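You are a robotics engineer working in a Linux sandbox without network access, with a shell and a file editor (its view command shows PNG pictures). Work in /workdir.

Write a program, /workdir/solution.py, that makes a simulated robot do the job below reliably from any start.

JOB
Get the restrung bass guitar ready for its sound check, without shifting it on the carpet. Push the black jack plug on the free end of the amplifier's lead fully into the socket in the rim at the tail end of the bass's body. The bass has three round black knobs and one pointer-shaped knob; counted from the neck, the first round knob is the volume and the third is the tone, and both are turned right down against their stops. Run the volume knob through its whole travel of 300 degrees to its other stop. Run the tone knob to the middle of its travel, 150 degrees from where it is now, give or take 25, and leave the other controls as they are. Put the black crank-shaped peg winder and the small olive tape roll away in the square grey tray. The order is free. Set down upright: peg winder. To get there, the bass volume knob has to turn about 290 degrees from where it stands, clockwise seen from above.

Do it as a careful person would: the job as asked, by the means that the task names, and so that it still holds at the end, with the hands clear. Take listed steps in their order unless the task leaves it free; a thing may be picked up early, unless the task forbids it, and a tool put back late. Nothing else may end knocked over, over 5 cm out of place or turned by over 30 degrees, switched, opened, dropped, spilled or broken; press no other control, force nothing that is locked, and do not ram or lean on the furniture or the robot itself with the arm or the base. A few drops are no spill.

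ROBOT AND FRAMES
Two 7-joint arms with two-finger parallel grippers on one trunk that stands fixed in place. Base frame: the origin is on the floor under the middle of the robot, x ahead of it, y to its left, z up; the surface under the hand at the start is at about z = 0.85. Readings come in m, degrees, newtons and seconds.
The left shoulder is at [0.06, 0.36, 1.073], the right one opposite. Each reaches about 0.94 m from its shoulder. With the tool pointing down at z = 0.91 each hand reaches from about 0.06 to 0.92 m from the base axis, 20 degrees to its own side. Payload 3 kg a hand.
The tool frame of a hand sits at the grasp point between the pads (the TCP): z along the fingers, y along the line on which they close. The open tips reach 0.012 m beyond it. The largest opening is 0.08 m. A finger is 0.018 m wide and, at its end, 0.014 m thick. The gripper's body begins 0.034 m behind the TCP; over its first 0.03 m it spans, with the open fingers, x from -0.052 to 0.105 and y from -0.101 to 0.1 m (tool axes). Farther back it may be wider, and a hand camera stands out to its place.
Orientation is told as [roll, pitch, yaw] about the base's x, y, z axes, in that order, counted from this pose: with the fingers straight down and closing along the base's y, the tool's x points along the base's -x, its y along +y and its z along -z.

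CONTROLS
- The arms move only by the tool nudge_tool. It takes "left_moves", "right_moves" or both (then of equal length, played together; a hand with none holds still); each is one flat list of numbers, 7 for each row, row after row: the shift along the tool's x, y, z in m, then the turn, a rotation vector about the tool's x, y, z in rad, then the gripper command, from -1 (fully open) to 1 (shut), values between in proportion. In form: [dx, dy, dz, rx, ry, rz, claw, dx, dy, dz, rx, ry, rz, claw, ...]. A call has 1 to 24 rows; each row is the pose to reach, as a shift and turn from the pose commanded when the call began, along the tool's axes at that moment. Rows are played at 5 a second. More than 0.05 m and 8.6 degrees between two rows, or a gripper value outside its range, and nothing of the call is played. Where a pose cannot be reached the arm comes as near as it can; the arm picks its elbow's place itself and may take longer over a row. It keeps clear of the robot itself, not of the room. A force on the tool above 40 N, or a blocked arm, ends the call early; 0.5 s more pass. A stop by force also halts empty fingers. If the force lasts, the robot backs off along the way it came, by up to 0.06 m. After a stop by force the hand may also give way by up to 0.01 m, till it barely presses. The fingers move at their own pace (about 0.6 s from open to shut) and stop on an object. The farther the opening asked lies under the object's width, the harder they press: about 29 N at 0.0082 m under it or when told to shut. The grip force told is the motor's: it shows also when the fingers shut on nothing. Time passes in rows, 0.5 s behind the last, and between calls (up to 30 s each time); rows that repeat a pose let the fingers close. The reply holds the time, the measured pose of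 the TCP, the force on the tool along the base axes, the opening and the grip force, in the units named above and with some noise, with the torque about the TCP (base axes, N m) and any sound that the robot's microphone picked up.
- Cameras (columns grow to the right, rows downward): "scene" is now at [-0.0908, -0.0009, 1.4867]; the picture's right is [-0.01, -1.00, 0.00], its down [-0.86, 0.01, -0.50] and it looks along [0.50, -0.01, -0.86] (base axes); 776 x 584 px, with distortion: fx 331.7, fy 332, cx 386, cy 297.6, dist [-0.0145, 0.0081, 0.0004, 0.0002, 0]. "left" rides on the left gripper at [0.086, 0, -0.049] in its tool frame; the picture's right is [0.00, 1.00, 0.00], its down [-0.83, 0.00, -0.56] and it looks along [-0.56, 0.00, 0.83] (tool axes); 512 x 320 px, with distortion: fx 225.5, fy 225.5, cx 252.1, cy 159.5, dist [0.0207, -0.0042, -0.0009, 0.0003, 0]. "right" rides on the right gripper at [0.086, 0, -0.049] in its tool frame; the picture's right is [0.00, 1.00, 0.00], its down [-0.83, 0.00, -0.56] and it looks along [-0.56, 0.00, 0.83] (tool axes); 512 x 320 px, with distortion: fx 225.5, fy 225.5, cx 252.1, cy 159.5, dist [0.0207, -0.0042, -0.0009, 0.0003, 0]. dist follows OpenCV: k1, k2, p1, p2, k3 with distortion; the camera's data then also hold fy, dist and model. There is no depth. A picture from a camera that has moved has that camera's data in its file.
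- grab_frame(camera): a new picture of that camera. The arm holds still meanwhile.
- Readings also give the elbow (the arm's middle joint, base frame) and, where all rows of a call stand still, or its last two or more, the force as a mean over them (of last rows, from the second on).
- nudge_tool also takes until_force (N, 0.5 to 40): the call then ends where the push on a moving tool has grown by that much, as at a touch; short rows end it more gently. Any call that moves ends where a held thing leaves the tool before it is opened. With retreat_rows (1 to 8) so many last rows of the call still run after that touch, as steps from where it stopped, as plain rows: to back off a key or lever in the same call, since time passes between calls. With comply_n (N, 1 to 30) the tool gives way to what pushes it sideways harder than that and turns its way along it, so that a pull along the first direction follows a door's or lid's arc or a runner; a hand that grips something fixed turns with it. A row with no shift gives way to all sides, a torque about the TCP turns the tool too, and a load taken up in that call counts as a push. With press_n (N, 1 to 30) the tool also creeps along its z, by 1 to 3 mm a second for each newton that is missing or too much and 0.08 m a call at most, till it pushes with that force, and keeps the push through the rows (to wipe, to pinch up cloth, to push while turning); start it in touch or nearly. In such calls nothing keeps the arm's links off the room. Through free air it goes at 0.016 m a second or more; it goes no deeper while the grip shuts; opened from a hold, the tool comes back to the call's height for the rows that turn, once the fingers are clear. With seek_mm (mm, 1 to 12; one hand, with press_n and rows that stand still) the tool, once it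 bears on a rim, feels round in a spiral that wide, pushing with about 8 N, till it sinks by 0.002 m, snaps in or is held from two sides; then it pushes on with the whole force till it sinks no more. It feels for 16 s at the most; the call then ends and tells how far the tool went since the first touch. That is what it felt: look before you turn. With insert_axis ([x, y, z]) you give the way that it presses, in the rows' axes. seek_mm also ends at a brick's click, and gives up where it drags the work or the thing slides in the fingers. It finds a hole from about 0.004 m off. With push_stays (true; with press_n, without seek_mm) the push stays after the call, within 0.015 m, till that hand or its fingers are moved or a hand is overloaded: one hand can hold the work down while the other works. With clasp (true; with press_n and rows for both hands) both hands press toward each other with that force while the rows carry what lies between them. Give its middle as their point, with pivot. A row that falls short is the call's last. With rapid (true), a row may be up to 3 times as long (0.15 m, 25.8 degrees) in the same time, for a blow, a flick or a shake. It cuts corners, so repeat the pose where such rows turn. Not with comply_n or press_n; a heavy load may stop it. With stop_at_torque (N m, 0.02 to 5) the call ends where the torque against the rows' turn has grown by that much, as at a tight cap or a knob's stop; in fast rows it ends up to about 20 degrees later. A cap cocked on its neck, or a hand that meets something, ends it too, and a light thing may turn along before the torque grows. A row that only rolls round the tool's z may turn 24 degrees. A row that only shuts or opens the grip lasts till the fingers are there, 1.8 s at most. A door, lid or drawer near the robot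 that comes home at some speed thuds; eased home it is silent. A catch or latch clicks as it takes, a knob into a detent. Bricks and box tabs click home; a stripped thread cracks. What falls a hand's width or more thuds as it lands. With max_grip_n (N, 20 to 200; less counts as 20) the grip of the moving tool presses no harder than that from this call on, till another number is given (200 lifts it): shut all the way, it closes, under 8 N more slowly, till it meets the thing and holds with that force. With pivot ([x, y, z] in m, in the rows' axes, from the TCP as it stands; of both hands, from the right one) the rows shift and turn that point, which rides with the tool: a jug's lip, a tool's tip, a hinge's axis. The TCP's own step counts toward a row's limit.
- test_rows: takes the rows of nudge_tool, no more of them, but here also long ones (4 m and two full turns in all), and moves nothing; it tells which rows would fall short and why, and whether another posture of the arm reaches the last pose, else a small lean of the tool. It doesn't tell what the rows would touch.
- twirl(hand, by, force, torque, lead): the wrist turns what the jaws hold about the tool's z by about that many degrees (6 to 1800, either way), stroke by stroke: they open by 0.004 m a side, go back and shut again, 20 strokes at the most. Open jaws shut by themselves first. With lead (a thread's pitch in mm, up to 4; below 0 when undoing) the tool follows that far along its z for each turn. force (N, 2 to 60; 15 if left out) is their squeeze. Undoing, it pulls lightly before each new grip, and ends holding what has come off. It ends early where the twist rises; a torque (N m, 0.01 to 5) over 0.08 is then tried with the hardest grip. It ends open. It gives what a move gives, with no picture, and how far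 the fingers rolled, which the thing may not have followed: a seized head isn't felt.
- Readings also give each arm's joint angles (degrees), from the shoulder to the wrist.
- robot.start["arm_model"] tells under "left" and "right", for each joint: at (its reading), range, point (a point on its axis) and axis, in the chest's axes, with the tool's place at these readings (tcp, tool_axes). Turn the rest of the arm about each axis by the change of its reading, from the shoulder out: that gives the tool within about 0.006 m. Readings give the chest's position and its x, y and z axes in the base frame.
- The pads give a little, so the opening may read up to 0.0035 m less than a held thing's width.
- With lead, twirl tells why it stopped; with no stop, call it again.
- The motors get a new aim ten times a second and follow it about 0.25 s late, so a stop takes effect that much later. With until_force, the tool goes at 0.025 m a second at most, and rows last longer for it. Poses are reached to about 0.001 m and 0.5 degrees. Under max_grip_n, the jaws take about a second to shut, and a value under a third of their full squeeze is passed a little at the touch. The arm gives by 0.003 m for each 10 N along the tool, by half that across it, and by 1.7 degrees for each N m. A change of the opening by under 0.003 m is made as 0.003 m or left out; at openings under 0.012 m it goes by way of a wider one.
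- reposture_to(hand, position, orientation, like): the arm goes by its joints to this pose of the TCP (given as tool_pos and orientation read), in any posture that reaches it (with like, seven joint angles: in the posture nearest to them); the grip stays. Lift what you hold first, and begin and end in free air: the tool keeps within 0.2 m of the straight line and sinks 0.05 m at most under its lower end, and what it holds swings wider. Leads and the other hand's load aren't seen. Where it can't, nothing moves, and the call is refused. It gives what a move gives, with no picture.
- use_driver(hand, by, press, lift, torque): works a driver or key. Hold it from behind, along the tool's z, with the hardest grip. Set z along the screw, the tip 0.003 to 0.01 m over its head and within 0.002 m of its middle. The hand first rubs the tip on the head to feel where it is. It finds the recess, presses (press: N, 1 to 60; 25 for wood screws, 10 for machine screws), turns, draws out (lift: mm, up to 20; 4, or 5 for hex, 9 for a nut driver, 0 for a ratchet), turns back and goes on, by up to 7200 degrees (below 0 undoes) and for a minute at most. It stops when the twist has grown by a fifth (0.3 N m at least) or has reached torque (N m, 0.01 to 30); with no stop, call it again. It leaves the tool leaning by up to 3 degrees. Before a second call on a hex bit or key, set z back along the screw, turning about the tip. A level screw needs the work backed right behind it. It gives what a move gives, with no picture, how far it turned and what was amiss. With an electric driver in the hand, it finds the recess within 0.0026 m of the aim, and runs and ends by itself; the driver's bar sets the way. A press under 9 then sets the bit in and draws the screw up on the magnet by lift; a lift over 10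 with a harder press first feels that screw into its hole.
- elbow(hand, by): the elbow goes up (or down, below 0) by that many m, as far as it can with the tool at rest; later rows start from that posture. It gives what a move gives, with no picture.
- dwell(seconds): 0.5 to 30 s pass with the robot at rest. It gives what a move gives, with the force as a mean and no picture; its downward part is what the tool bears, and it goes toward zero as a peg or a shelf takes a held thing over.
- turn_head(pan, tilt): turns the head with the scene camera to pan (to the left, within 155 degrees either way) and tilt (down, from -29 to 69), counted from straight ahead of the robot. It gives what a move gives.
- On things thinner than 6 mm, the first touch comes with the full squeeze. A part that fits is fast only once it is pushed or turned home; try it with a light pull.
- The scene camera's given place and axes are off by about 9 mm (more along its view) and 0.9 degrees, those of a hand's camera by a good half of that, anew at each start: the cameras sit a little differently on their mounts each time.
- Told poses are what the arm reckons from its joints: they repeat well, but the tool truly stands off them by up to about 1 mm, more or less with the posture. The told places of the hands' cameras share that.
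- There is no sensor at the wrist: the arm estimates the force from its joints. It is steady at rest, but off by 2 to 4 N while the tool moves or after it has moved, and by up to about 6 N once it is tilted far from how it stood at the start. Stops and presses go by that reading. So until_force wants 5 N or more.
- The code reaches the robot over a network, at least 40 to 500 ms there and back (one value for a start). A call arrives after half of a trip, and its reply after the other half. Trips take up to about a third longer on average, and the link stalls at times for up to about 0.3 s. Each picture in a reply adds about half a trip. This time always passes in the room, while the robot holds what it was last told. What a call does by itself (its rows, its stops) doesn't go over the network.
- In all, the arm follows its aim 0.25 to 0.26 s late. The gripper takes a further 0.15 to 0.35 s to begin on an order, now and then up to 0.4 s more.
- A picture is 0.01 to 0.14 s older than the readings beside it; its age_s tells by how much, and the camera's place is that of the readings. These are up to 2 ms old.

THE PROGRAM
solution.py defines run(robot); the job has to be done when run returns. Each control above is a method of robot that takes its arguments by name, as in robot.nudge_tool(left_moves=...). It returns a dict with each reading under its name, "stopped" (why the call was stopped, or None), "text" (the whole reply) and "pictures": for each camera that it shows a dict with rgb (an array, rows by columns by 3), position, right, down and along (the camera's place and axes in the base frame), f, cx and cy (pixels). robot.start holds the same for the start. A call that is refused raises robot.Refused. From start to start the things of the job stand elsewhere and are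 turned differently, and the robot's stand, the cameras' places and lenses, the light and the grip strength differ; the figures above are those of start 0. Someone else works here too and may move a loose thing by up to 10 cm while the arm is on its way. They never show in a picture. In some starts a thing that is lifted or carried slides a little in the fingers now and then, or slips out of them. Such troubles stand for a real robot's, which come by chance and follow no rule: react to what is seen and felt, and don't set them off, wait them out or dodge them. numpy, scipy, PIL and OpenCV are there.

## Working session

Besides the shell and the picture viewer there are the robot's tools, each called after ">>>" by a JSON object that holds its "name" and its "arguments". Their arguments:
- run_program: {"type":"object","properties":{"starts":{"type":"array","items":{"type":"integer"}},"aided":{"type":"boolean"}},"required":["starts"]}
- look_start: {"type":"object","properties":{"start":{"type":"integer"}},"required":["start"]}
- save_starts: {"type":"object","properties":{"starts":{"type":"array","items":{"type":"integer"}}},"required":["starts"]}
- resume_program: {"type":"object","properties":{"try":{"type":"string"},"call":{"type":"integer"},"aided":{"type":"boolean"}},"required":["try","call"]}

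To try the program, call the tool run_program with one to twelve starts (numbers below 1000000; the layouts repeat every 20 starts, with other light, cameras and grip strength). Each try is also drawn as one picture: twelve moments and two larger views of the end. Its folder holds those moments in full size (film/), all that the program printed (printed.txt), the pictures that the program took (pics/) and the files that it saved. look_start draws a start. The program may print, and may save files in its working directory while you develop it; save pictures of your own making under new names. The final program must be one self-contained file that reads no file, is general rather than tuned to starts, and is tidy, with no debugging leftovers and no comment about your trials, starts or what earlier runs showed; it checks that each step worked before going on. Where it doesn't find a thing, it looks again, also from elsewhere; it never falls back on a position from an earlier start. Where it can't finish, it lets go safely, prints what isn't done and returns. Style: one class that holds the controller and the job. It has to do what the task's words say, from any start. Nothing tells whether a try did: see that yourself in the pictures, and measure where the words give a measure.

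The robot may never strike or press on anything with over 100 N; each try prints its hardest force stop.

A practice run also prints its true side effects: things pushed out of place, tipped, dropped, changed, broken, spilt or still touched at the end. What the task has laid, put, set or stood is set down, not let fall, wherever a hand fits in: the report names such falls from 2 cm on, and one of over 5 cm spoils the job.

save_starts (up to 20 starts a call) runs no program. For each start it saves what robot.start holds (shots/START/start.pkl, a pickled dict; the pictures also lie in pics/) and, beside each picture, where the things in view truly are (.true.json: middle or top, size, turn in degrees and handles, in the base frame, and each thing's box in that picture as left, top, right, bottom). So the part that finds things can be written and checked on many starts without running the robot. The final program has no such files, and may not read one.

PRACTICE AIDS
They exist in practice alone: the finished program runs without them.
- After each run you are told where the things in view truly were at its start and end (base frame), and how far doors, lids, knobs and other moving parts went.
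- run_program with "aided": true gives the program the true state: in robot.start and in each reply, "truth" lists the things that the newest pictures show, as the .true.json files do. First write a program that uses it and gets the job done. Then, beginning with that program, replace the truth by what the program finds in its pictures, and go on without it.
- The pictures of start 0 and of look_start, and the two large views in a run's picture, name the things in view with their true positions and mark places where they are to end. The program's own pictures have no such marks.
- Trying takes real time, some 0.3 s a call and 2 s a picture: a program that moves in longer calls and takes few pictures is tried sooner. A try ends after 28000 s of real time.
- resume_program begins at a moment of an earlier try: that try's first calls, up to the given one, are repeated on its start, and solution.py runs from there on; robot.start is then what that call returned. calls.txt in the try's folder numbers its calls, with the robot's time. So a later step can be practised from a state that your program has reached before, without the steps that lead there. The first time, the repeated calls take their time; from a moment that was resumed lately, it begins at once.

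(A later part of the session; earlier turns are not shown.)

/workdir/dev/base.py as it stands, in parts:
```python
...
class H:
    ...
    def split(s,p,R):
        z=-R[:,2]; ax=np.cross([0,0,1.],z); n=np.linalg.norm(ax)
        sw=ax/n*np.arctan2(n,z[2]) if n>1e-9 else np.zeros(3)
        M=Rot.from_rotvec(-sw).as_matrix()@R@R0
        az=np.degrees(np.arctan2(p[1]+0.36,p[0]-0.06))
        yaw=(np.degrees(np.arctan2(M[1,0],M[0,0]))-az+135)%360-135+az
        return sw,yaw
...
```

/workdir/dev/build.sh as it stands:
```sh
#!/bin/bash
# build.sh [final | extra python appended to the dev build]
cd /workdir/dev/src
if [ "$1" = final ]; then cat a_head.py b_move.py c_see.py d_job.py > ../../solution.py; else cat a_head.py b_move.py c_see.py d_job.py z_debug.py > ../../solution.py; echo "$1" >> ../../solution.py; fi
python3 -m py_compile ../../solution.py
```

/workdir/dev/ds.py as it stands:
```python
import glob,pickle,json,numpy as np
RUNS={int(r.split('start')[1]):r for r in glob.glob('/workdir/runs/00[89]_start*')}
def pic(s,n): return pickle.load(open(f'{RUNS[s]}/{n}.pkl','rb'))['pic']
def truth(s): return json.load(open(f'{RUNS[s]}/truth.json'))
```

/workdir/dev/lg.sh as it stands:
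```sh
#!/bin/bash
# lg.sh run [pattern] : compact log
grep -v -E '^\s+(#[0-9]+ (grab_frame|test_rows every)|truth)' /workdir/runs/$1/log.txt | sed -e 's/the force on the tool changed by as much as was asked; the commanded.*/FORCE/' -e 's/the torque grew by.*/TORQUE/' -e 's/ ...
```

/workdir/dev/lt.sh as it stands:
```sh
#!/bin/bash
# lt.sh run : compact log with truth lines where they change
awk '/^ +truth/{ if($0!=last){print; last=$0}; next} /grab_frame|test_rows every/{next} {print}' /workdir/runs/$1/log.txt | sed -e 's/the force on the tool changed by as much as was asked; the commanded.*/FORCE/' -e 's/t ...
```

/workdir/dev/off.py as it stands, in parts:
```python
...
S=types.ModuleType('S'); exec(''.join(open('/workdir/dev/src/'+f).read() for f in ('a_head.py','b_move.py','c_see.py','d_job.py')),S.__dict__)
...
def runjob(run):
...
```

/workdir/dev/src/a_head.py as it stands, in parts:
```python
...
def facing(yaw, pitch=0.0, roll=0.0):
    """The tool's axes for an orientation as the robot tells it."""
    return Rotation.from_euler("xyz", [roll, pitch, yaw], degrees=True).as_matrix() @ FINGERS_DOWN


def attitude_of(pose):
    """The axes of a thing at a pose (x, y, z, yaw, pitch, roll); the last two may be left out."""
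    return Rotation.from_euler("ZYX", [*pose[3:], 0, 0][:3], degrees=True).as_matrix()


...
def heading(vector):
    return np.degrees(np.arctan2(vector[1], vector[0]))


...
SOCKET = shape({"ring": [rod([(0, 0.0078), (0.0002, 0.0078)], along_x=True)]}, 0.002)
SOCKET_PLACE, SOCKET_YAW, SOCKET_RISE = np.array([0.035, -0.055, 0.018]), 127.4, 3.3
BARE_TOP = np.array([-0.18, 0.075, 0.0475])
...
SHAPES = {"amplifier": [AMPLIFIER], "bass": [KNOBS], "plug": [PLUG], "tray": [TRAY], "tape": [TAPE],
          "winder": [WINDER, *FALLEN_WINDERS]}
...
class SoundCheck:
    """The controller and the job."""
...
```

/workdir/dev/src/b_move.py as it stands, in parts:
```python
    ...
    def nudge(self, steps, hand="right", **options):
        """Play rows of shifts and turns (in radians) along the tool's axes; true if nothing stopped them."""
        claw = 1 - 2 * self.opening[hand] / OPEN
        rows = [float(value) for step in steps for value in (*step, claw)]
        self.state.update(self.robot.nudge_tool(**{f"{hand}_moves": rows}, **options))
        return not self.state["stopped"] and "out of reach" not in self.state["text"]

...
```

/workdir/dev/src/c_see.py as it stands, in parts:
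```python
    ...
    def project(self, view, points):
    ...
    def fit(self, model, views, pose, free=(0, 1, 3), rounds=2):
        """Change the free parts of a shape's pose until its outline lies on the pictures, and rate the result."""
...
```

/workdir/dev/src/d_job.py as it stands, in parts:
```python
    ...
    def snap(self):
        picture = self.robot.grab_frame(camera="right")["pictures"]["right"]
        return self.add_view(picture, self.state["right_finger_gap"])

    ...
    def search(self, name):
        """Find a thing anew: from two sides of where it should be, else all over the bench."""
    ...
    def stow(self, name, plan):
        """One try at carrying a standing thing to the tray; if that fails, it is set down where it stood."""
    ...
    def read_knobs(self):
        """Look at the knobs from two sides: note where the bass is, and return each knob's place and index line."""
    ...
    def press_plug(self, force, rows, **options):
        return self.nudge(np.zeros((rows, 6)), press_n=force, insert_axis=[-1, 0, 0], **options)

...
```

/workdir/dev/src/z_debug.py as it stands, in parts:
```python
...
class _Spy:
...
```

```bash
cd /workdir/dev; W=175 ./lg.sh 031_start103 | grep -E "repost|^ +#[1-3] |insert|push_home|hold_bass|home\(|take_plug|press_n|left the| l |FORCE" | sed -e "s/'insert_axis': \[-1,0,0\]//" -e "s/'comply_n': 3,'push_stays': True//" | head -70
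```

```text
   #1 r [0.6781,-0.0973,0.9996] [-0.5,0.2,155.3] F[0.8,1.2,1.0] M0.13 gap 0.0797 J-107,-44,114  
   #2 r [0.4216,-0.4497,1.2217] [0.0,0.2,-0.1] F[0.9,0.3,-0.2] M-0.01 gap 0.0797 J-89,-59,44  
   #3 reposture_to 
  462.7 take_plug() -> [-0.0424,0.0,0.0073]
  470.2 insert() -> True
   #38 l [0.5029,-0.0639,0.9235] [-0.2,0.2,-79.5] F[0.2,-2.0,1.2] M0.12 gap 0.0 J42,21,1  
   #39 l [0.5031,-0.0635,0.9087] [0.2,0.2,-79.9] F[-0.1,-2.1,1.8] M0.17 gap 0.0 J42,22,1 {'until_force': 6} stopped in row 7 (left hand): FORCE
   #40 l [0.5031,-0.0636,0.9085] [0.6,0.1,-79.8] F[-2.7,0.5,20.0] M0.2 gap 0.0 J42,22,1 {'press_n': 20,} 
  478.3 hold_bass() -> True
   #41 r [0.7244,-0.2059,0.875] [-0.3,-2.7,127.2] F[18.3,-15.2,-4.6] M-0.11 gap 0.0112 J-26,49,48 {'press_n': 24,} 
   #42 r [0.7249,-0.2059,0.8749] [0.0,-3.5,128.0] F[1.3,-2.3,-1.3] M0.0 gap 0.0109 J-26,50,48 {'press_n': 2,} 
   #44 l [0.5025,-0.0629,0.9998] [0.2,0.2,-79.9] F[-1.0,-1.9,-1.6] M-0.01 gap 0.0 J41,15,2  
   #45 l [0.4195,0.2992,1.282] [0.1,-0.1,0.4] F[-0.6,-2.4,-1.2] M0.14 gap 0.0 J21,-33,-7  
  490.9 push_home() -> False
   #48 r [0.5859,-0.3521,0.8648] [0.2,0.1,-0.2] F[-1.0,0.4,1.2] M0.21 gap 0.0109 J-31,18,31 {'until_force': 7} stopped in row 7 (right hand): FORCE
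  538.8 take_plug() -> [-0.043,0.0,0.0074]
   #69 r [0.6086,-0.3401,0.8831] [0.7,0.2,19.3] F[-2.4,-1.5,0.0] M0.05 gap 0.0 J-40,22,42  stopped in row 5 (right hand): the held thing left the tool; the commanded pose is n
  540.3 insert() -> False
  578.8 take_plug() -> [-0.0427,0.0,0.007]
  586.6 insert() -> True
   #92 l [0.5027,-0.0644,0.9242] [0.0,0.2,-79.7] F[-0.7,-1.6,-0.7] M0.04 gap 0.0 J41,21,2  
   #93 l [0.503,-0.0641,0.9087] [0.1,0.2,-79.7] F[1.8,-2.0,-0.1] M0.13 gap 0.0 J41,22,2 {'until_force': 6} stopped in row 7 (left hand): FORCE
   #94 l [0.5029,-0.0641,0.9086] [0.6,-0.1,-79.6] F[2.3,-2.0,18.5] M0.18 gap 0.0 J41,22,2 {'press_n': 20,} 
  594.6 hold_bass() -> True
   #95 r [0.7244,-0.2062,0.8744] [-0.2,-2.5,127.2] F[20.0,-15.6,-4.2] M-0.08 gap 0.0112 J-31,55,57 {'press_n': 24,} 
   #96 r [0.726,-0.2053,0.8744] [-0.1,-3.2,128.2] F[0.1,-1.1,-0.8] M0.1 gap 0.0112 J-31,56,57 {'press_n': 2,} 
   #98 l [0.5015,-0.0632,0.9991] [0.0,0.1,-79.7] F[-0.1,-0.9,-1.8] M0.0 gap 0.0 J40,14,3  
   #99 l [0.4201,0.2993,1.2803] [0.1,-0.3,0.0] F[0.0,-2.5,-1.3] M0.09 gap 0.0 J21,-33,-7  
  607.3 push_home() -> False
   #102 r [0.585,-0.3508,0.8634] [-0.1,0.1,-0.2] F[0.1,1.4,3.4] M0.28 gap 0.0112 J-44,22,44 {'until_force': 7} stopped in row 7 (right hand): FORCE
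  656.5 take_plug() -> [-0.0424,0.0,0.0071]
  664.2 insert() -> True
   #125 l [0.5022,-0.0644,0.9246] [0.0,0.2,-79.8] F[0.6,-2.2,-0.7] M0.07 gap 0.0 J39,21,4  
   #126 l [0.5027,-0.0641,0.9088] [0.0,0.2,-79.7] F[-0.7,-1.4,0.8] M0.11 gap 0.0 J41,22,2 {'until_force': 6} stopped in row 7 (left hand): FORCE
   #127 l [0.5027,-0.0641,0.9086] [0.4,0.1,-79.6] F[-2.9,1.2,19.3] M0.14 gap 0.0 J41,22,2 {'press_n': 20,} 
  672.2 hold_bass() -> True
   #128 r [0.7237,-0.204,0.8748] [-0.2,-2.6,126.7] F[19.0,-14.9,-2.6] M-0.08 gap 0.0112 J-33,58,61 {'press_n': 24,} 
   #129 r [0.724,-0.2039,0.8748] [-0.1,-3.2,127.6] F[1.8,-0.5,-0.5] M0.14 gap 0.0112 J-33,59,61 {'press_n': 2,} 
   #131 l [0.5019,-0.0625,0.9992] [0.0,0.1,-79.8] F[-0.5,-1.3,-2.2] M0.03 gap 0.0 J40,14,3  
   #132 l [0.4181,0.2992,1.2811] [-0.2,-0.1,0.1] F[-1.1,-1.4,-1.1] M-0.08 gap 0.0 J20,-33,-7  
  685.1 push_home() -> False
   #135 r [0.5855,-0.3522,0.8633] [0.0,0.1,-0.3] F[-0.4,0.5,1.2] M0.23 gap 0.0112 J-50,25,49 {'until_force': 7} stopped in row 7 (right hand): FORCE
   #142 reposture_to 
  739.9 take_plug() -> [-0.0417,0.0,0.0075]
  747.8 insert() -> True
   #159 l [0.5027,-0.0637,0.9247] [0.0,0.1,-79.9] F[-0.1,-1.9,-1.8] M-0.08 gap 0.0 J38,21,5  
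   #160 l [0.5024,-0.0649,0.9085] [0.0,0.1,-79.8] F[0.8,-0.9,1.5] M-0.04 gap 0.0 J40,22,3 {'until_force': 6} stopped in row 7 (left hand): FORCE
   #161 l [0.5024,-0.065,0.9083] [0.4,0.0,-79.7] F[-1.8,1.2,19.4] M0.01 gap 0.0 J40,22,3 {'press_n': 20,} 
  756.0 hold_bass() -> True
   #162 r [0.728,-0.2035,0.8772] [-0.3,-2.3,127.4] F[24.8,-12.4,-4.3] M0.13 gap 0.0109 J-28,52,53 {'press_n': 24,} heard: snap
   #163 r [0.7281,-0.2035,0.8771] [-0.1,-2.9,127.7] F[6.3,0.8,-2.0] M0.08 gap 0.0109 J-28,53,53 {'press_n': 2,} 
   #164 l [0.5019,-0.0632,0.9994] [0.0,0.1,-79.8] F[0.2,-0.9,-1.1] M0.16 gap 0.0 J39,15,4  
   #165 l [0.4175,0.2985,1.2815] [0.1,-0.1,0.3] F[-0.1,-3.2,-2.1] M0.07 gap 0.0 J19,-33,-6  
  766.4 push_home() -> True
  778.1 plug_is_home() -> True
   #175 l [0.4197,0.2998,1.2803] [-0.2,-0.1,0.2] F[-0.5,-1.6,-1.3] M0.16 gap 0.0 J19,-33,-7  
```

```bash
cd /workdir/dev; wc -l ../runs/031_start103/calls.txt; sed -n '1,2p;40,42p' ../runs/031_start103/calls.txt; W=200 ./lg.sh 031_start103 | grep -E "^ +#(3[5-7]|43|89|90|91|97|12[234]|15[678]) |find_socket"; grep -h -E "press_n': 24" ../runs/0{16,22,23,24,25,27,30}_*/log.txt | sed -e "s/{'press_n': 24, 'insert_axis': \[-1, 0, 0\]}//" -e 's/, /,/g' | cut -c4-130 | head -40
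```

```text
431 ../runs/031_start103/calls.txt
1 2.5 s nudge_tool
2 4.3 s nudge_tool
40 67.1 s test_rows
41 70.0 s nudge_tool
42 70.2 s grab_frame
  450.7 find_socket() -> [[0.7174,-0.1947,0.868],arr]
   #35 r [0.5841,-0.352,0.8635] [-0.1,0.1,-0.7] F[0.1,0.5,1.9] M0.23 gap 0.0112 J-31,18,31 {'max_grip_n': 200} 
   #36 r [0.7507,-0.237,0.8723] [0.0,-3.5,127.5] F[1.1,0.0,-0.2] M0.13 gap 0.0112 J-26,53,47  
   #37 r [0.728,-0.2094,0.8741] [0.0,-3.6,128.0] F[0.4,0.4,-0.1] M0.15 gap 0.0109 J-26,50,48 {'until_force': 8} 
   #43 r [0.7296,-0.2116,0.8747] [0.0,-3.6,128.0] F[-1.6,2.0,0.2] M0.06 gap 0.0109 J-26,50,48 {'until_force': 6} 
  527.3 find_socket() -> [[0.7171,-0.1938,0.868],arr]
  567.2 find_socket() -> [[0.7172,-0.1942,0.868],arr]
   #89 r [0.5895,-0.3576,0.8632] [-0.1,0.1,3.1] F[0.0,0.3,2.4] M0.18 gap 0.0112 J-46,23,44 {'max_grip_n': 200} 
   #90 r [0.7506,-0.2378,0.8725] [-0.1,-3.2,127.2] F[1.2,-1.6,0.0] M0.16 gap 0.0112 J-31,58,56  
   #91 r [0.7284,-0.2089,0.8739] [-0.1,-3.2,128.2] F[0.7,-1.4,-0.3] M0.12 gap 0.0112 J-31,56,57 {'until_force': 8} 
   #97 r [0.731,-0.2119,0.8738] [-0.1,-3.2,128.2] F[-0.8,0.2,-0.1] M0.14 gap 0.0112 J-31,56,57 {'until_force': 6} 
  644.0 find_socket() -> [[0.717,-0.1929,0.868],arr]
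   #122 r [0.5857,-0.3527,0.8633] [0.2,0.0,2.4] F[-0.5,0.0,1.0] M0.28 gap 0.0112 J-52,26,52 {'max_grip_n': 200} 
   #123 r [0.7512,-0.2372,0.8725] [-0.1,-3.2,127.2] F[-0.1,-0.1,0.1] M0.06 gap 0.0112 J-33,61,60  
   #124 r [0.7274,-0.2073,0.8744] [-0.1,-3.3,127.6] F[1.0,0.0,-0.2] M0.02 gap 0.0112 J-33,59,61 {'until_force': 8} 
  728.3 find_socket() -> [[0.717,-0.1924,0.868],arr]
   #156 r [0.5854,-0.354,0.8637] [0.0,-0.2,2.8] F[-0.1,0.1,0.7] M0.15 gap 0.0112 J-40,20,39 {'max_grip_n': 200} 
   #157 r [0.7506,-0.2362,0.8722] [0.1,-3.4,127.4] F[0.2,0.3,0.5] M0.13 gap 0.0109 J-29,56,52  
   #158 r [0.7287,-0.2053,0.8763] [-0.1,-3.3,127.8] F[2.9,0.7,1.6] M-0.04 gap 0.0109 J-29,53,53 {'until_force': 8} 
#139 r [0.6757,-0.2027,0.877] [-0.4,-2.9,127.2] F[20.8,-14.1,-1.2] M-0.02 gap 0.0109  heard: snap
#122 r [0.7275,-0.2051,0.8767] [-0.2,-2.6,127.3] F[23.1,-13.0,-2.4] M0.12 gap 0.0112  heard: snap
#141 r [0.7783,-0.2555,0.8759] [-0.3,-2.9,127.4] F[25.0,-13.1,-4.7] M-0.17 gap 0.011  heard: snap
#126 r [0.7286,-0.256,0.8758] [-0.3,-2.8,127.3] F[24.8,-10.8,-6.1] M-0.16 gap 0.0112  heard: snap
#131 r [0.7272,-0.1531,0.8754] [-0.3,-2.7,127.7] F[20.4,-13.3,-5.1] M0.11 gap 0.0111  heard: snap
#151 r [0.6773,-0.3038,0.8756] [-0.5,-2.2,127.5] F[22.5,-12.0,-5.0] M-0.11 gap 0.011  heard: snap
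#122 r [0.7266,-0.2535,0.877] [-0.1,-2.8,127.4] F[19.4,-13.3,-5.9] M-0.17 gap 0.0108  heard: snap
#122 r [0.7788,-0.2064,0.8756] [-0.5,-2.9,127.5] F[24.1,-12.3,-5.2] M0.07 gap 0.0112  heard: snap
#65 r [0.6658,-0.3045,0.8752] [0.2,-2.6,126.5] F[15.8,-15.7,-4.4] M-0.27 gap 0.0111  
#98 r [0.676,-0.2995,0.8776] [-0.5,-2.9,127.3] F[18.4,-16.0,-4.0] M0.14 gap 0.0111  heard: snap
#66 r [0.8148,-0.2554,0.8749] [-0.1,-2.7,126.5] F[27.2,-12.5,-7.8] M-0.38 gap 0.0114  
#120 r [0.8263,-0.2528,0.8764] [-0.3,-2.3,127.5] F[21.2,-12.0,-3.9] M0.1 gap 0.011  heard: snap
#120 r [0.7785,-0.2055,0.8755] [-0.2,-2.5,127.4] F[17.4,-14.4,-3.2] M-0.1 gap 0.0111  heard: snap
#120 r [0.727,-0.1535,0.8764] [0.1,-2.9,126.9] F[18.1,-13.9,-6.8] M-0.11 gap 0.0107  heard: snap
#120 r [0.6755,-0.2016,0.876] [-0.4,-2.6,127.8] F[16.9,-15.5,-0.8] M0.24 gap 0.0112  heard: snap
#120 r [0.7769,-0.2549,0.8761] [-0.7,-2.6,127.0] F[22.1,-11.8,-4.4] M-0.01 gap 0.0112  heard: snap
#120 r [0.7754,-0.2041,0.8772] [-0.2,-2.3,126.9] F[23.3,-10.4,-6.0] M0.01 gap 0.0109  heard: snap
#140 r [0.7778,-0.2553,0.876] [-0.6,-2.9,127.2] F[21.3,-13.2,-4.7] M0.01 gap 0.0109  heard: snap
#120 r [0.728,-0.2556,0.8762] [-0.5,-3.1,127.0] F[25.2,-10.0,-6.3] M0.11 gap 0.0111  heard: snap
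#158 r [0.7279,-0.2059,0.8759] [-0.3,-2.5,126.9] F[22.9,-12.0,-5.1] M0.07 gap 0.0112 J-20,45,39  heard: snap
#122 r [0.7277,-0.2543,0.8762] [-0.4,-2.9,127.5] F[22.0,-10.4,-5.4] M-0.13 gap 0.0108 J-25,44,40  heard: snap
#122 r [0.8257,-0.2514,0.8764] [-0.4,-2.3,127.6] F[20.7,-12.7,-3.4] M0.1 gap 0.011 J1,56,10  heard: snapgrep: ../runs/024_*/log.txt: No such file or directory
```

```bash
cd /workdir/dev; cat > t27.py <<'EOF'
import sys,re,ast,glob,numpy as np
lat=np.array([0.794,0.607,0]); way=np.array([-0.607,0.794,0])
for f in sorted(glob.glob('/workdir/runs/0[123]*/log.txt')):
    rows=[]
    for l in open(f):
        m=re.match(r'\s+#(\d+) r (\[.*?\]) (\[.*?\]) F(\[.*?\]) M\S+ gap (\S+)(.*)',l)
        if m: rows.append((int(m[1]),np.array(ast.literal_eval(m[2])),np.array(ast.literal_eval(m[4])),float(m[5]),m[6]))
    kn=[(rows[i][1]-rows[i-1][1],rows[i][2]-rows[i-1][2]) for i in range(1,len(rows)) if "'max_grip_n': 20}" in rows[i][4] and rows[i][1][2]>0.89]
    for i,r in enumerate(rows):
        if 'snap' in r[4] and i+2<len(rows) and rows[i+2][3]>0.015:
            d=(rows[i+1][1]-rows[i+2][1])*1000; dF=rows[i+1][2]-rows[i+2][2]; b=(rows[i+1][1]-rows[i-1][1])*1000
            k=np.mean([a@lat*1000 for a,_ in kn]) if kn else np.nan; kf=np.mean([a@lat for _,a in kn]) if kn else np.nan
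            print(f.split('/')[3],'held-open lat %.1f z %.1f  dF lat %.1f z %.1f | held-inside lat %.1f z %.1f ax %.1f | knob pull %.1f F %.1f'%(d@lat,d[2],dF@lat,dF[2],b@lat,b[2],b@way,k,kf))
EOF
python3 t27.py
```

```text
011_start41 held-open lat -0.1 z -35.4  dF lat -0.7 z 1.0 | held-inside lat 0.2 z -0.5 ax 10.4 | knob pull -2.1 F -7.5
013_start42 held-open lat 0.5 z 1.4  dF lat 2.1 z 1.2 | held-inside lat 0.3 z 0.6 ax 2.4 | knob pull 1.2 F 4.3
013_start43 held-open lat 0.3 z -0.5  dF lat -2.0 z 3.7 | held-inside lat 0.1 z 1.0 ax 2.7 | knob pull 0.2 F -0.0
013_start44 held-open lat 0.1 z 0.1  dF lat -6.1 z 2.7 | held-inside lat -0.2 z 0.1 ax 1.5 | knob pull -1.9 F -4.8
013_start45 held-open lat 1.2 z 0.6  dF lat 3.6 z 0.8 | held-inside lat 0.5 z 0.1 ax 1.4 | knob pull 1.5 F 5.4
013_start46 held-open lat -0.2 z 1.4  dF lat 0.4 z 1.0 | held-inside lat 0.3 z 0.5 ax 1.3 | knob pull 0.5 F 2.0
013_start47 held-open lat 0.0 z 1.2  dF lat -1.9 z 3.8 | held-inside lat 0.1 z 0.9 ax 2.2 | knob pull -0.3 F -0.9
013_start48 held-open lat 0.2 z -0.5  dF lat 2.5 z 2.1 | held-inside lat 0.8 z 0.6 ax 2.3 | knob pull 0.8 F 3.2
013_start49 held-open lat -0.0 z 0.0  dF lat -5.9 z 0.8 | held-inside lat -0.0 z 0.1 ax 2.1 | knob pull -0.8 F -2.5
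014_start47 held-open lat 0.1 z 0.2  dF lat 0.3 z 1.3 | held-inside lat 0.1 z 0.6 ax 4.4 | knob pull nan F nan
016_start55 held-open lat -0.6 z -0.2  dF lat 2.8 z 2.2 | held-inside lat 0.8 z 1.2 ax 6.6 | knob pull 0.7 F 1.7
016_start61 held-open lat 0.1 z 0.0  dF lat 2.7 z 0.3 | held-inside lat 0.2 z 1.5 ax 5.2 | knob pull 0.6 F 0.9
016_start67 held-open lat 0.4 z 0.2  dF lat 3.1 z -0.5 | held-inside lat 0.5 z 0.4 ax 3.6 | knob pull 0.7 F 3.0
016_start71 held-open lat 0.1 z 0.0  dF lat 4.6 z -1.5 | held-inside lat 0.6 z 0.3 ax 1.7 | knob pull 0.7 F 4.0
016_start72 held-open lat -0.2 z 0.0  dF lat -0.5 z -0.3 | held-inside lat -0.3 z 0.7 ax 5.1 | knob pull -0.5 F -2.4
016_start74 held-open lat 1.2 z 0.9  dF lat 2.4 z -1.4 | held-inside lat 0.7 z 1.3 ax 5.2 | knob pull 0.3 F 0.5
016_start78 held-open lat -0.8 z 0.2  dF lat 0.0 z -1.0 | held-inside lat -1.4 z 1.8 ax 3.6 | knob pull -1.3 F -4.6
016_start79 held-open lat 0.1 z 0.0  dF lat 4.4 z -1.8 | held-inside lat 0.5 z 0.2 ax 1.9 | knob pull 0.7 F 3.1
022_start54 held-open lat -0.2 z 0.2  dF lat -3.1 z -3.8 | held-inside lat -1.2 z -1.7 ax 7.0 | knob pull nan F nan
023_start56 held-open lat 0.0 z 0.1  dF lat -4.2 z 2.8 | held-inside lat -1.1 z 2.2 ax 6.8 | knob pull -1.3 F -5.6
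023_start65 held-open lat 0.0 z 0.1  dF lat -4.2 z 0.0 | held-inside lat -0.8 z 0.3 ax 3.7 | knob pull -1.4 F -4.8
023_start70 held-open lat -0.1 z 0.0  dF lat -1.6 z 1.1 | held-inside lat -0.9 z 1.1 ax 5.9 | knob pull -1.0 F -5.5
023_start75 held-open lat -0.6 z 1.2  dF lat -2.5 z 2.0 | held-inside lat -0.2 z 1.5 ax 7.3 | knob pull -1.1 F -3.6
027_start104 held-open lat -0.1 z 0.3  dF lat 0.8 z -0.5 | held-inside lat 0.1 z 0.4 ax 2.9 | knob pull 1.2 F 4.2
027_start105 held-open lat 0.1 z -0.1  dF lat 2.6 z 0.0 | held-inside lat -0.1 z 1.2 ax 5.8 | knob pull 1.1 F 4.1
027_start107 held-open lat 0.0 z 1.1  dF lat 0.3 z 0.0 | held-inside lat 0.1 z 0.6 ax 3.2 | knob pull -1.1 F -4.1
027_start108 held-open lat 0.0 z 0.0  dF lat 4.4 z -2.1 | held-inside lat 0.3 z 0.5 ax 5.3 | knob pull 0.8 F 1.4
030_start103 held-open lat -0.2 z -0.1  dF lat 4.5 z -1.7 | held-inside lat 0.3 z 0.3 ax 2.0 | knob pull 1.4 F 4.0
030_start108 held-open lat 0.1 z 0.0  dF lat 3.0 z 2.2 | held-inside lat 0.6 z 2.0 ax 4.7 | knob pull 0.1 F -0.5
030_start56 held-open lat 0.0 z 0.0  dF lat -3.1 z 0.6 | held-inside lat -1.1 z 1.5 ax 7.9 | knob pull -1.2 F -4.0
031_start103 held-open lat -0.0 z -0.3  dF lat 4.5 z -1.5 | held-inside lat 0.6 z 0.8 ax 1.8 | knob pull nan F nan
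```

```bash
cd /workdir/dev; cat > /tmp/x.txt <<'EOF'
def run(robot):
    global LOG
    LOG=open('log.txt','w')
    j=SoundCheck(_Spy(robot)); j.opening={'left':0,'right':0}
    j.robot.grab_frame(camera='right')
    j.press_plug(24,3,seek_mm=4); print(j.state['text'][-300:])
    j.robot.grab_frame(camera='right')
    j.press_plug(2,6)
    j.nudge([(0.001 * k, 0, 0, 0, 0, 0) for k in range(1, 9)], until_force=6)
    j.robot.grab_frame(camera='right')
EOF
./build.sh "$(cat /tmp/x.txt)"
```

```text
(no output)
```

>>> {"name": "resume_program", "arguments": {"try": "runs/031_start103", "call": 296, "aided": true}}

```text
start 103: the program ran to its end; ended at 501 s after 6 calls; force stops 0; side effects: olive tape tipped; string winder tipped; olive tape on the floor; string winder on the floor; grey tray was pushed out of place; bass is still touched; picture: runs/032_start103/film.png
truly, at the start (base frame, m): black jack plug middle [0.583, -0.35, 0.856], turned -90.0 degrees; bass guitar middle [0.566, 0.294, 0.911], turned 38.0 degrees; bass volume knob middle [0.675, -0.051, 0.904], turned to 0.0 degrees (shut 0.0, open 300.0); bass tone knob middle [0.684, -0.137, 0.898], turned to 0.0 degrees (shut 0.0, open 300.0); peg winder middle [0.458, -0.418, 0.887], turned 8.0 degrees; grey tray top [0.388, -0.522, 0.854], turned -80.0 degrees; olive masking tape roll middle [0.59, -0.652, 0.859], turned 79.0 degrees; silver jack plug middle [0.808, -0.526, 1.053], turned -90.0 degrees; grey tray middle [0.388, -0.522, 0.862], turned -80.0 degrees; pot nut spanner middle [0.58, -0.525, 0.851], turned -88.0 degrees; amplifier volume knob middle [0.82, -0.572, 1.053], turned to 0.0 degrees (shut 0.0, open 300.0); pickup selector switch middle [0.508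, 0.182, 0.927], turned to 0.0 degrees (shut -22.0, open 22.0); orange guitar pick middle [0.628, -0.515, 0.851], turned -121.0 degrees; instrument lead middle [0.654, -0.369, 0.886]; white guitar pick middle [0.628, -0.555, 0.851], turned -85.0 degrees; bass boost knob middle [0.684, -0.094, 0.901], turned to 20.0 degrees (shut 0.0, open 300.0)
truly, at the end (base frame, m): black jack plug middle [0.73, -0.207, 0.867], turned 38.0 degrees; bass guitar middle [0.564, 0.294, 0.911], turned 38.0 degrees; bass volume knob middle [0.674, -0.051, 0.904], turned to 300.0 degrees (shut 0.0, open 300.0); bass tone knob middle [0.683, -0.137, 0.898], turned to 150.3 degrees (shut 0.0, open 300.0); filter pointer knob middle [0.667, -0.175, 0.894], turned to 135.0 degrees (shut 0.0, open 150.0); bass boost knob middle [0.683, -0.094, 0.901], turned to 20.0 degrees (shut 0.0, open 300.0); instrument lead middle [0.716, -0.356, 0.887]; cordless screwdriver middle [0.431, 0.063, 0.746], turned 29.0 degrees; white plastic strip middle [0.378, -0.114, 0.73], turned -90.0 degrees; plastic template middle [0.408, -0.19, 0.731], turned -90.0 degrees; pickup selector switch middle [0.506, 0.182, 0.927], turned to 0.0 degrees (shut -22.0, open 22.0); contact cleaner can middle [0.929, -0.064, 0.907], turned -70.0 degrees; copper desoldering braid middle [0.843, 0.021, 0.853]; desoldering wick spool middle [0.924, 0.004, 0.867], turned 40.0 degrees; cork sanding block middle [0.435, 0.167, 0.734], turned -90.0 degrees; brass ferrule middle [0.381, 0.168, 0.734], turned -140.0 degrees
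truly, parts that move: bass volume knob turns from 0 (shut) to 300 (open) degrees: 0 at the start, 0 to 300 on the way, 300 at the end; bass tone knob turns from 0 (shut) to 300 (open) degrees: 0 at the start, 0 to 150.3 on the way, 150.3 at the end; amplifier volume knob turns from 0 (shut) to 300 (open) degrees: 0 at the start, 0 to 0 on the way, 0 at the end; pickup selector switch turns from -22 (shut) to 22 (open) degrees: 0 at the start, 0 to 0 on the way, 0 at the end; bass boost knob turns from 0 (shut) to 300 (open) degrees: 20 at the start, 20 to 20 on the way, 20 at the end; filter pointer knob turns from 0 (shut) to 150 (open) degrees: 135 at the start, 135 to 135 on the way, 135 at the end; preamp switch turns from -22 (shut) to 22 (open) degrees: 22 at the start, 22 to 22 on the way, 22 at the end; amplifier power switch turns from -22 (shut) to 22 (open) degrees: -22 at the start, -22 to -22 on the way, -22 at the end
42, 1.2359]
right joints allow a turn about the tool's z of: [250.0, -120.0]
the right tool went since the first touch: [0.0008, 0.0018, 0.0004]
chest position: [-0.0002, -0.0005, 1.0731]
chest axes: [[1.0, 0.0001, 0.0002], [-0.0001, 1.0, 0.0003], [-0.0002, -0.0003, 1.0]]
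head pan, tilt: [4.4, 63.0]
```

```bash
cd /workdir/dev; W=260 ./lt.sh 032_start103; ls ../runs/032_start103/pics | tail -6
```

```text
truth jack [0.729,-0.21,0.866] 38.0 95
#2 r [0.7257,-0.2044,0.8744] [-0.4,-3.3,127.6] F[2.9,-5.4,-0.9] M0.07 gap 0.0109 J-25,49,47 {'press_n': 24,'insert_axis': [-1,0,0],'seek_mm': 4} the right tool went since the first touch: [0.0008,0.0018,0.0004]
truth jack [0.727,-0.206,0.867] 38.0 94
#4 r [0.7261,-0.2041,0.8739] [0.0,-3.4,127.9] F[1.4,-3.0,-0.2] M0.06 gap 0.0109 J-25,49,47 {'press_n': 2,'insert_axis': [-1,0,0]} 
#5 r [0.7291,-0.2062,0.8751] [0.0,-3.5,128.0] F[1.1,0.0,0.9] M0.11 gap 0.0109 J-25,50,47 {'until_force': 6} stopped in row 6 (right hand): FORCE
truth jack [0.73,-0.207,0.867] 38.0 94
342_right.json
342_right.png
345_right.json
345_right.png
348_right.json
348_right.png
```

```bash
cd /workdir/dev; cat > t28.py <<'EOF'
from off import *
import ast
lat=np.array([0.794,0.607,0])
for run in sys.argv[1:]:
    j,V,sv=runjob(run); L=open(f'/workdir/runs/{run}/log.txt').read().split('\n')
    held=None; out={}; rows=[]; ks=[]
    for i,l in enumerate(L):
        m=re.match(r'\s+#(\d+) r (\[.*?\]) (\[.*?\])',l)
        if m:
            P0=P if rows else None
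            P=np.array(ast.literal_eval(m[2])); o=ast.literal_eval(m[3]); A=S.facing(o[2],o[1],o[0]); rows.append(P)
            if "'max_grip_n': 20}" in l and P[2]>0.89: ks.append((P-P0)@A[:,1]*1000)
        m=re.search(r'take\(\[(tape|winder)\]\) -> True',l)
        if m:
            held=m[1]; t=re.search(r'Thing\((\[.*?\]) (-?\d+)',L[i+1]); pl=np.array(ast.literal_eval(t[1])); yaw=float(t[2])
            off_=(pl-P)@A*[1,0,1]; att=A.T@S.attitude_of([0,0,0,yaw]); k=0
        if 'stow(' in l: held=None
        m=re.match(r'\s+#(\d+) grab',l)
        if m and held=='tape' and k<2:
            k+=1; v=V[int(m[1])]; model=S.SHAPES[held][0]
            pose=np.array([*(P+A@off_),S.heading((A@att)[:,0])])
            b=j.fit(model,[v],pose,(0,1))
            out[m[1]]=round(float((b.place-pose[:3])@A[:,1]*1000),1)
    tcp=[float((j.project(v,v.place+((np.array([[0,0,0.]])-[0.086,0,-0.049])@(v.axes @ np.array([[0, 1, 0], [-0.829, 0, -0.559], [-0.559, 0, 0.829]])).T))[0,0]-v.lens[0,2])/225*0.0888*1000) for v in sv[:1]]
    print(run,'tape y',out,'knob pull y %.1f'%np.mean(ks),'told TCP in picture %.1f'%tcp[0])
EOF
python3 t28.py 027_start104 027_start105 027_start107 027_start108 030_start103 030_start108 030_start56 016_start55 016_start61 016_start67 016_start71 016_start72 016_start74 016_start78 016_start79 023_start65 023_start70 023_start75
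```

```text
027_start104 tape y {'22': 1.6} knob pull y -1.3 told TCP in picture -4.6
027_start105 tape y {'22': 1.9} knob pull y -1.1 told TCP in picture -1.2
027_start107 tape y {'22': 0.9} knob pull y 1.1 told TCP in picture 0.0
027_start108 tape y {'22': 2.0} knob pull y -0.9 told TCP in picture 6.5
030_start103 tape y {'20': -0.9, '39': -0.4, '42': -0.5} knob pull y -1.5 told TCP in picture -3.8
030_start108 tape y {'20': -0.3, '23': 0.3} knob pull y -0.1 told TCP in picture 6.3
030_start56 tape y {'20': 1.3, '23': 2.0} knob pull y 1.2 told TCP in picture -3.1
016_start55 tape y {'22': 1.8} knob pull y -0.9 told TCP in picture 5.7
016_start61 tape y {'22': 1.8} knob pull y -0.6 told TCP in picture -0.9
016_start67 tape y {'52': -1.5} knob pull y -0.8 told TCP in picture 4.6
016_start71 tape y {'22': 0.9} knob pull y -0.7 told TCP in picture -4.2
016_start72 tape y {'22': 1.9} knob pull y 0.5 told TCP in picture -2.8
016_start74 tape y {'32': 1.1, '35': 2.8} knob pull y -0.6 told TCP in picture 2.0
016_start78 tape y {'22': 0.6} knob pull y 1.3 told TCP in picture 0.7
016_start79 tape y {'22': 0.3} knob pull y -0.7 told TCP in picture -2.6
023_start65 tape y {'22': 1.1} knob pull y 1.5 told TCP in picture 1.6
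023_start70 tape y {'22': 1.0} knob pull y 1.1 told TCP in picture 4.9
023_start75 tape y {'22': 0.1} knob pull y 1.1 told TCP in picture 1.7
```

```bash
cd /workdir/dev; sed -i 's/np.array(\[0.035, -0.055, 0.018\]), 127.4, 3.3/np.array([0.035, -0.055, 0.0193]), 127.4, 3.3/' src/a_head.py; grep -n SOCKET_PLACE src/a_head.py; cat > plugonly.txt <<'EOF'
SoundCheck.tidy=lambda s:None
SoundCheck.set_knobs=lambda s:s.read_knobs()
EOF
cat > /tmp/x.txt <<'EOF'
_go=SoundCheck.go
def g(s,*stops,**k):
    plug=s.held=='plug'
    if plug and len(stops)==3 and k.get('step')==0.02: s.snap()
    if plug and k.get('until_force')==8: s.snap()
    return _go(s,*stops,**k)
SoundCheck.go=g
EOF
./build.sh "$(cat plugonly.txt /tmp/x.txt)"
```

```text
104:SOCKET_PLACE, SOCKET_YAW, SOCKET_RISE = np.array([0.035, -0.055, 0.0193]), 127.4, 3.3
```

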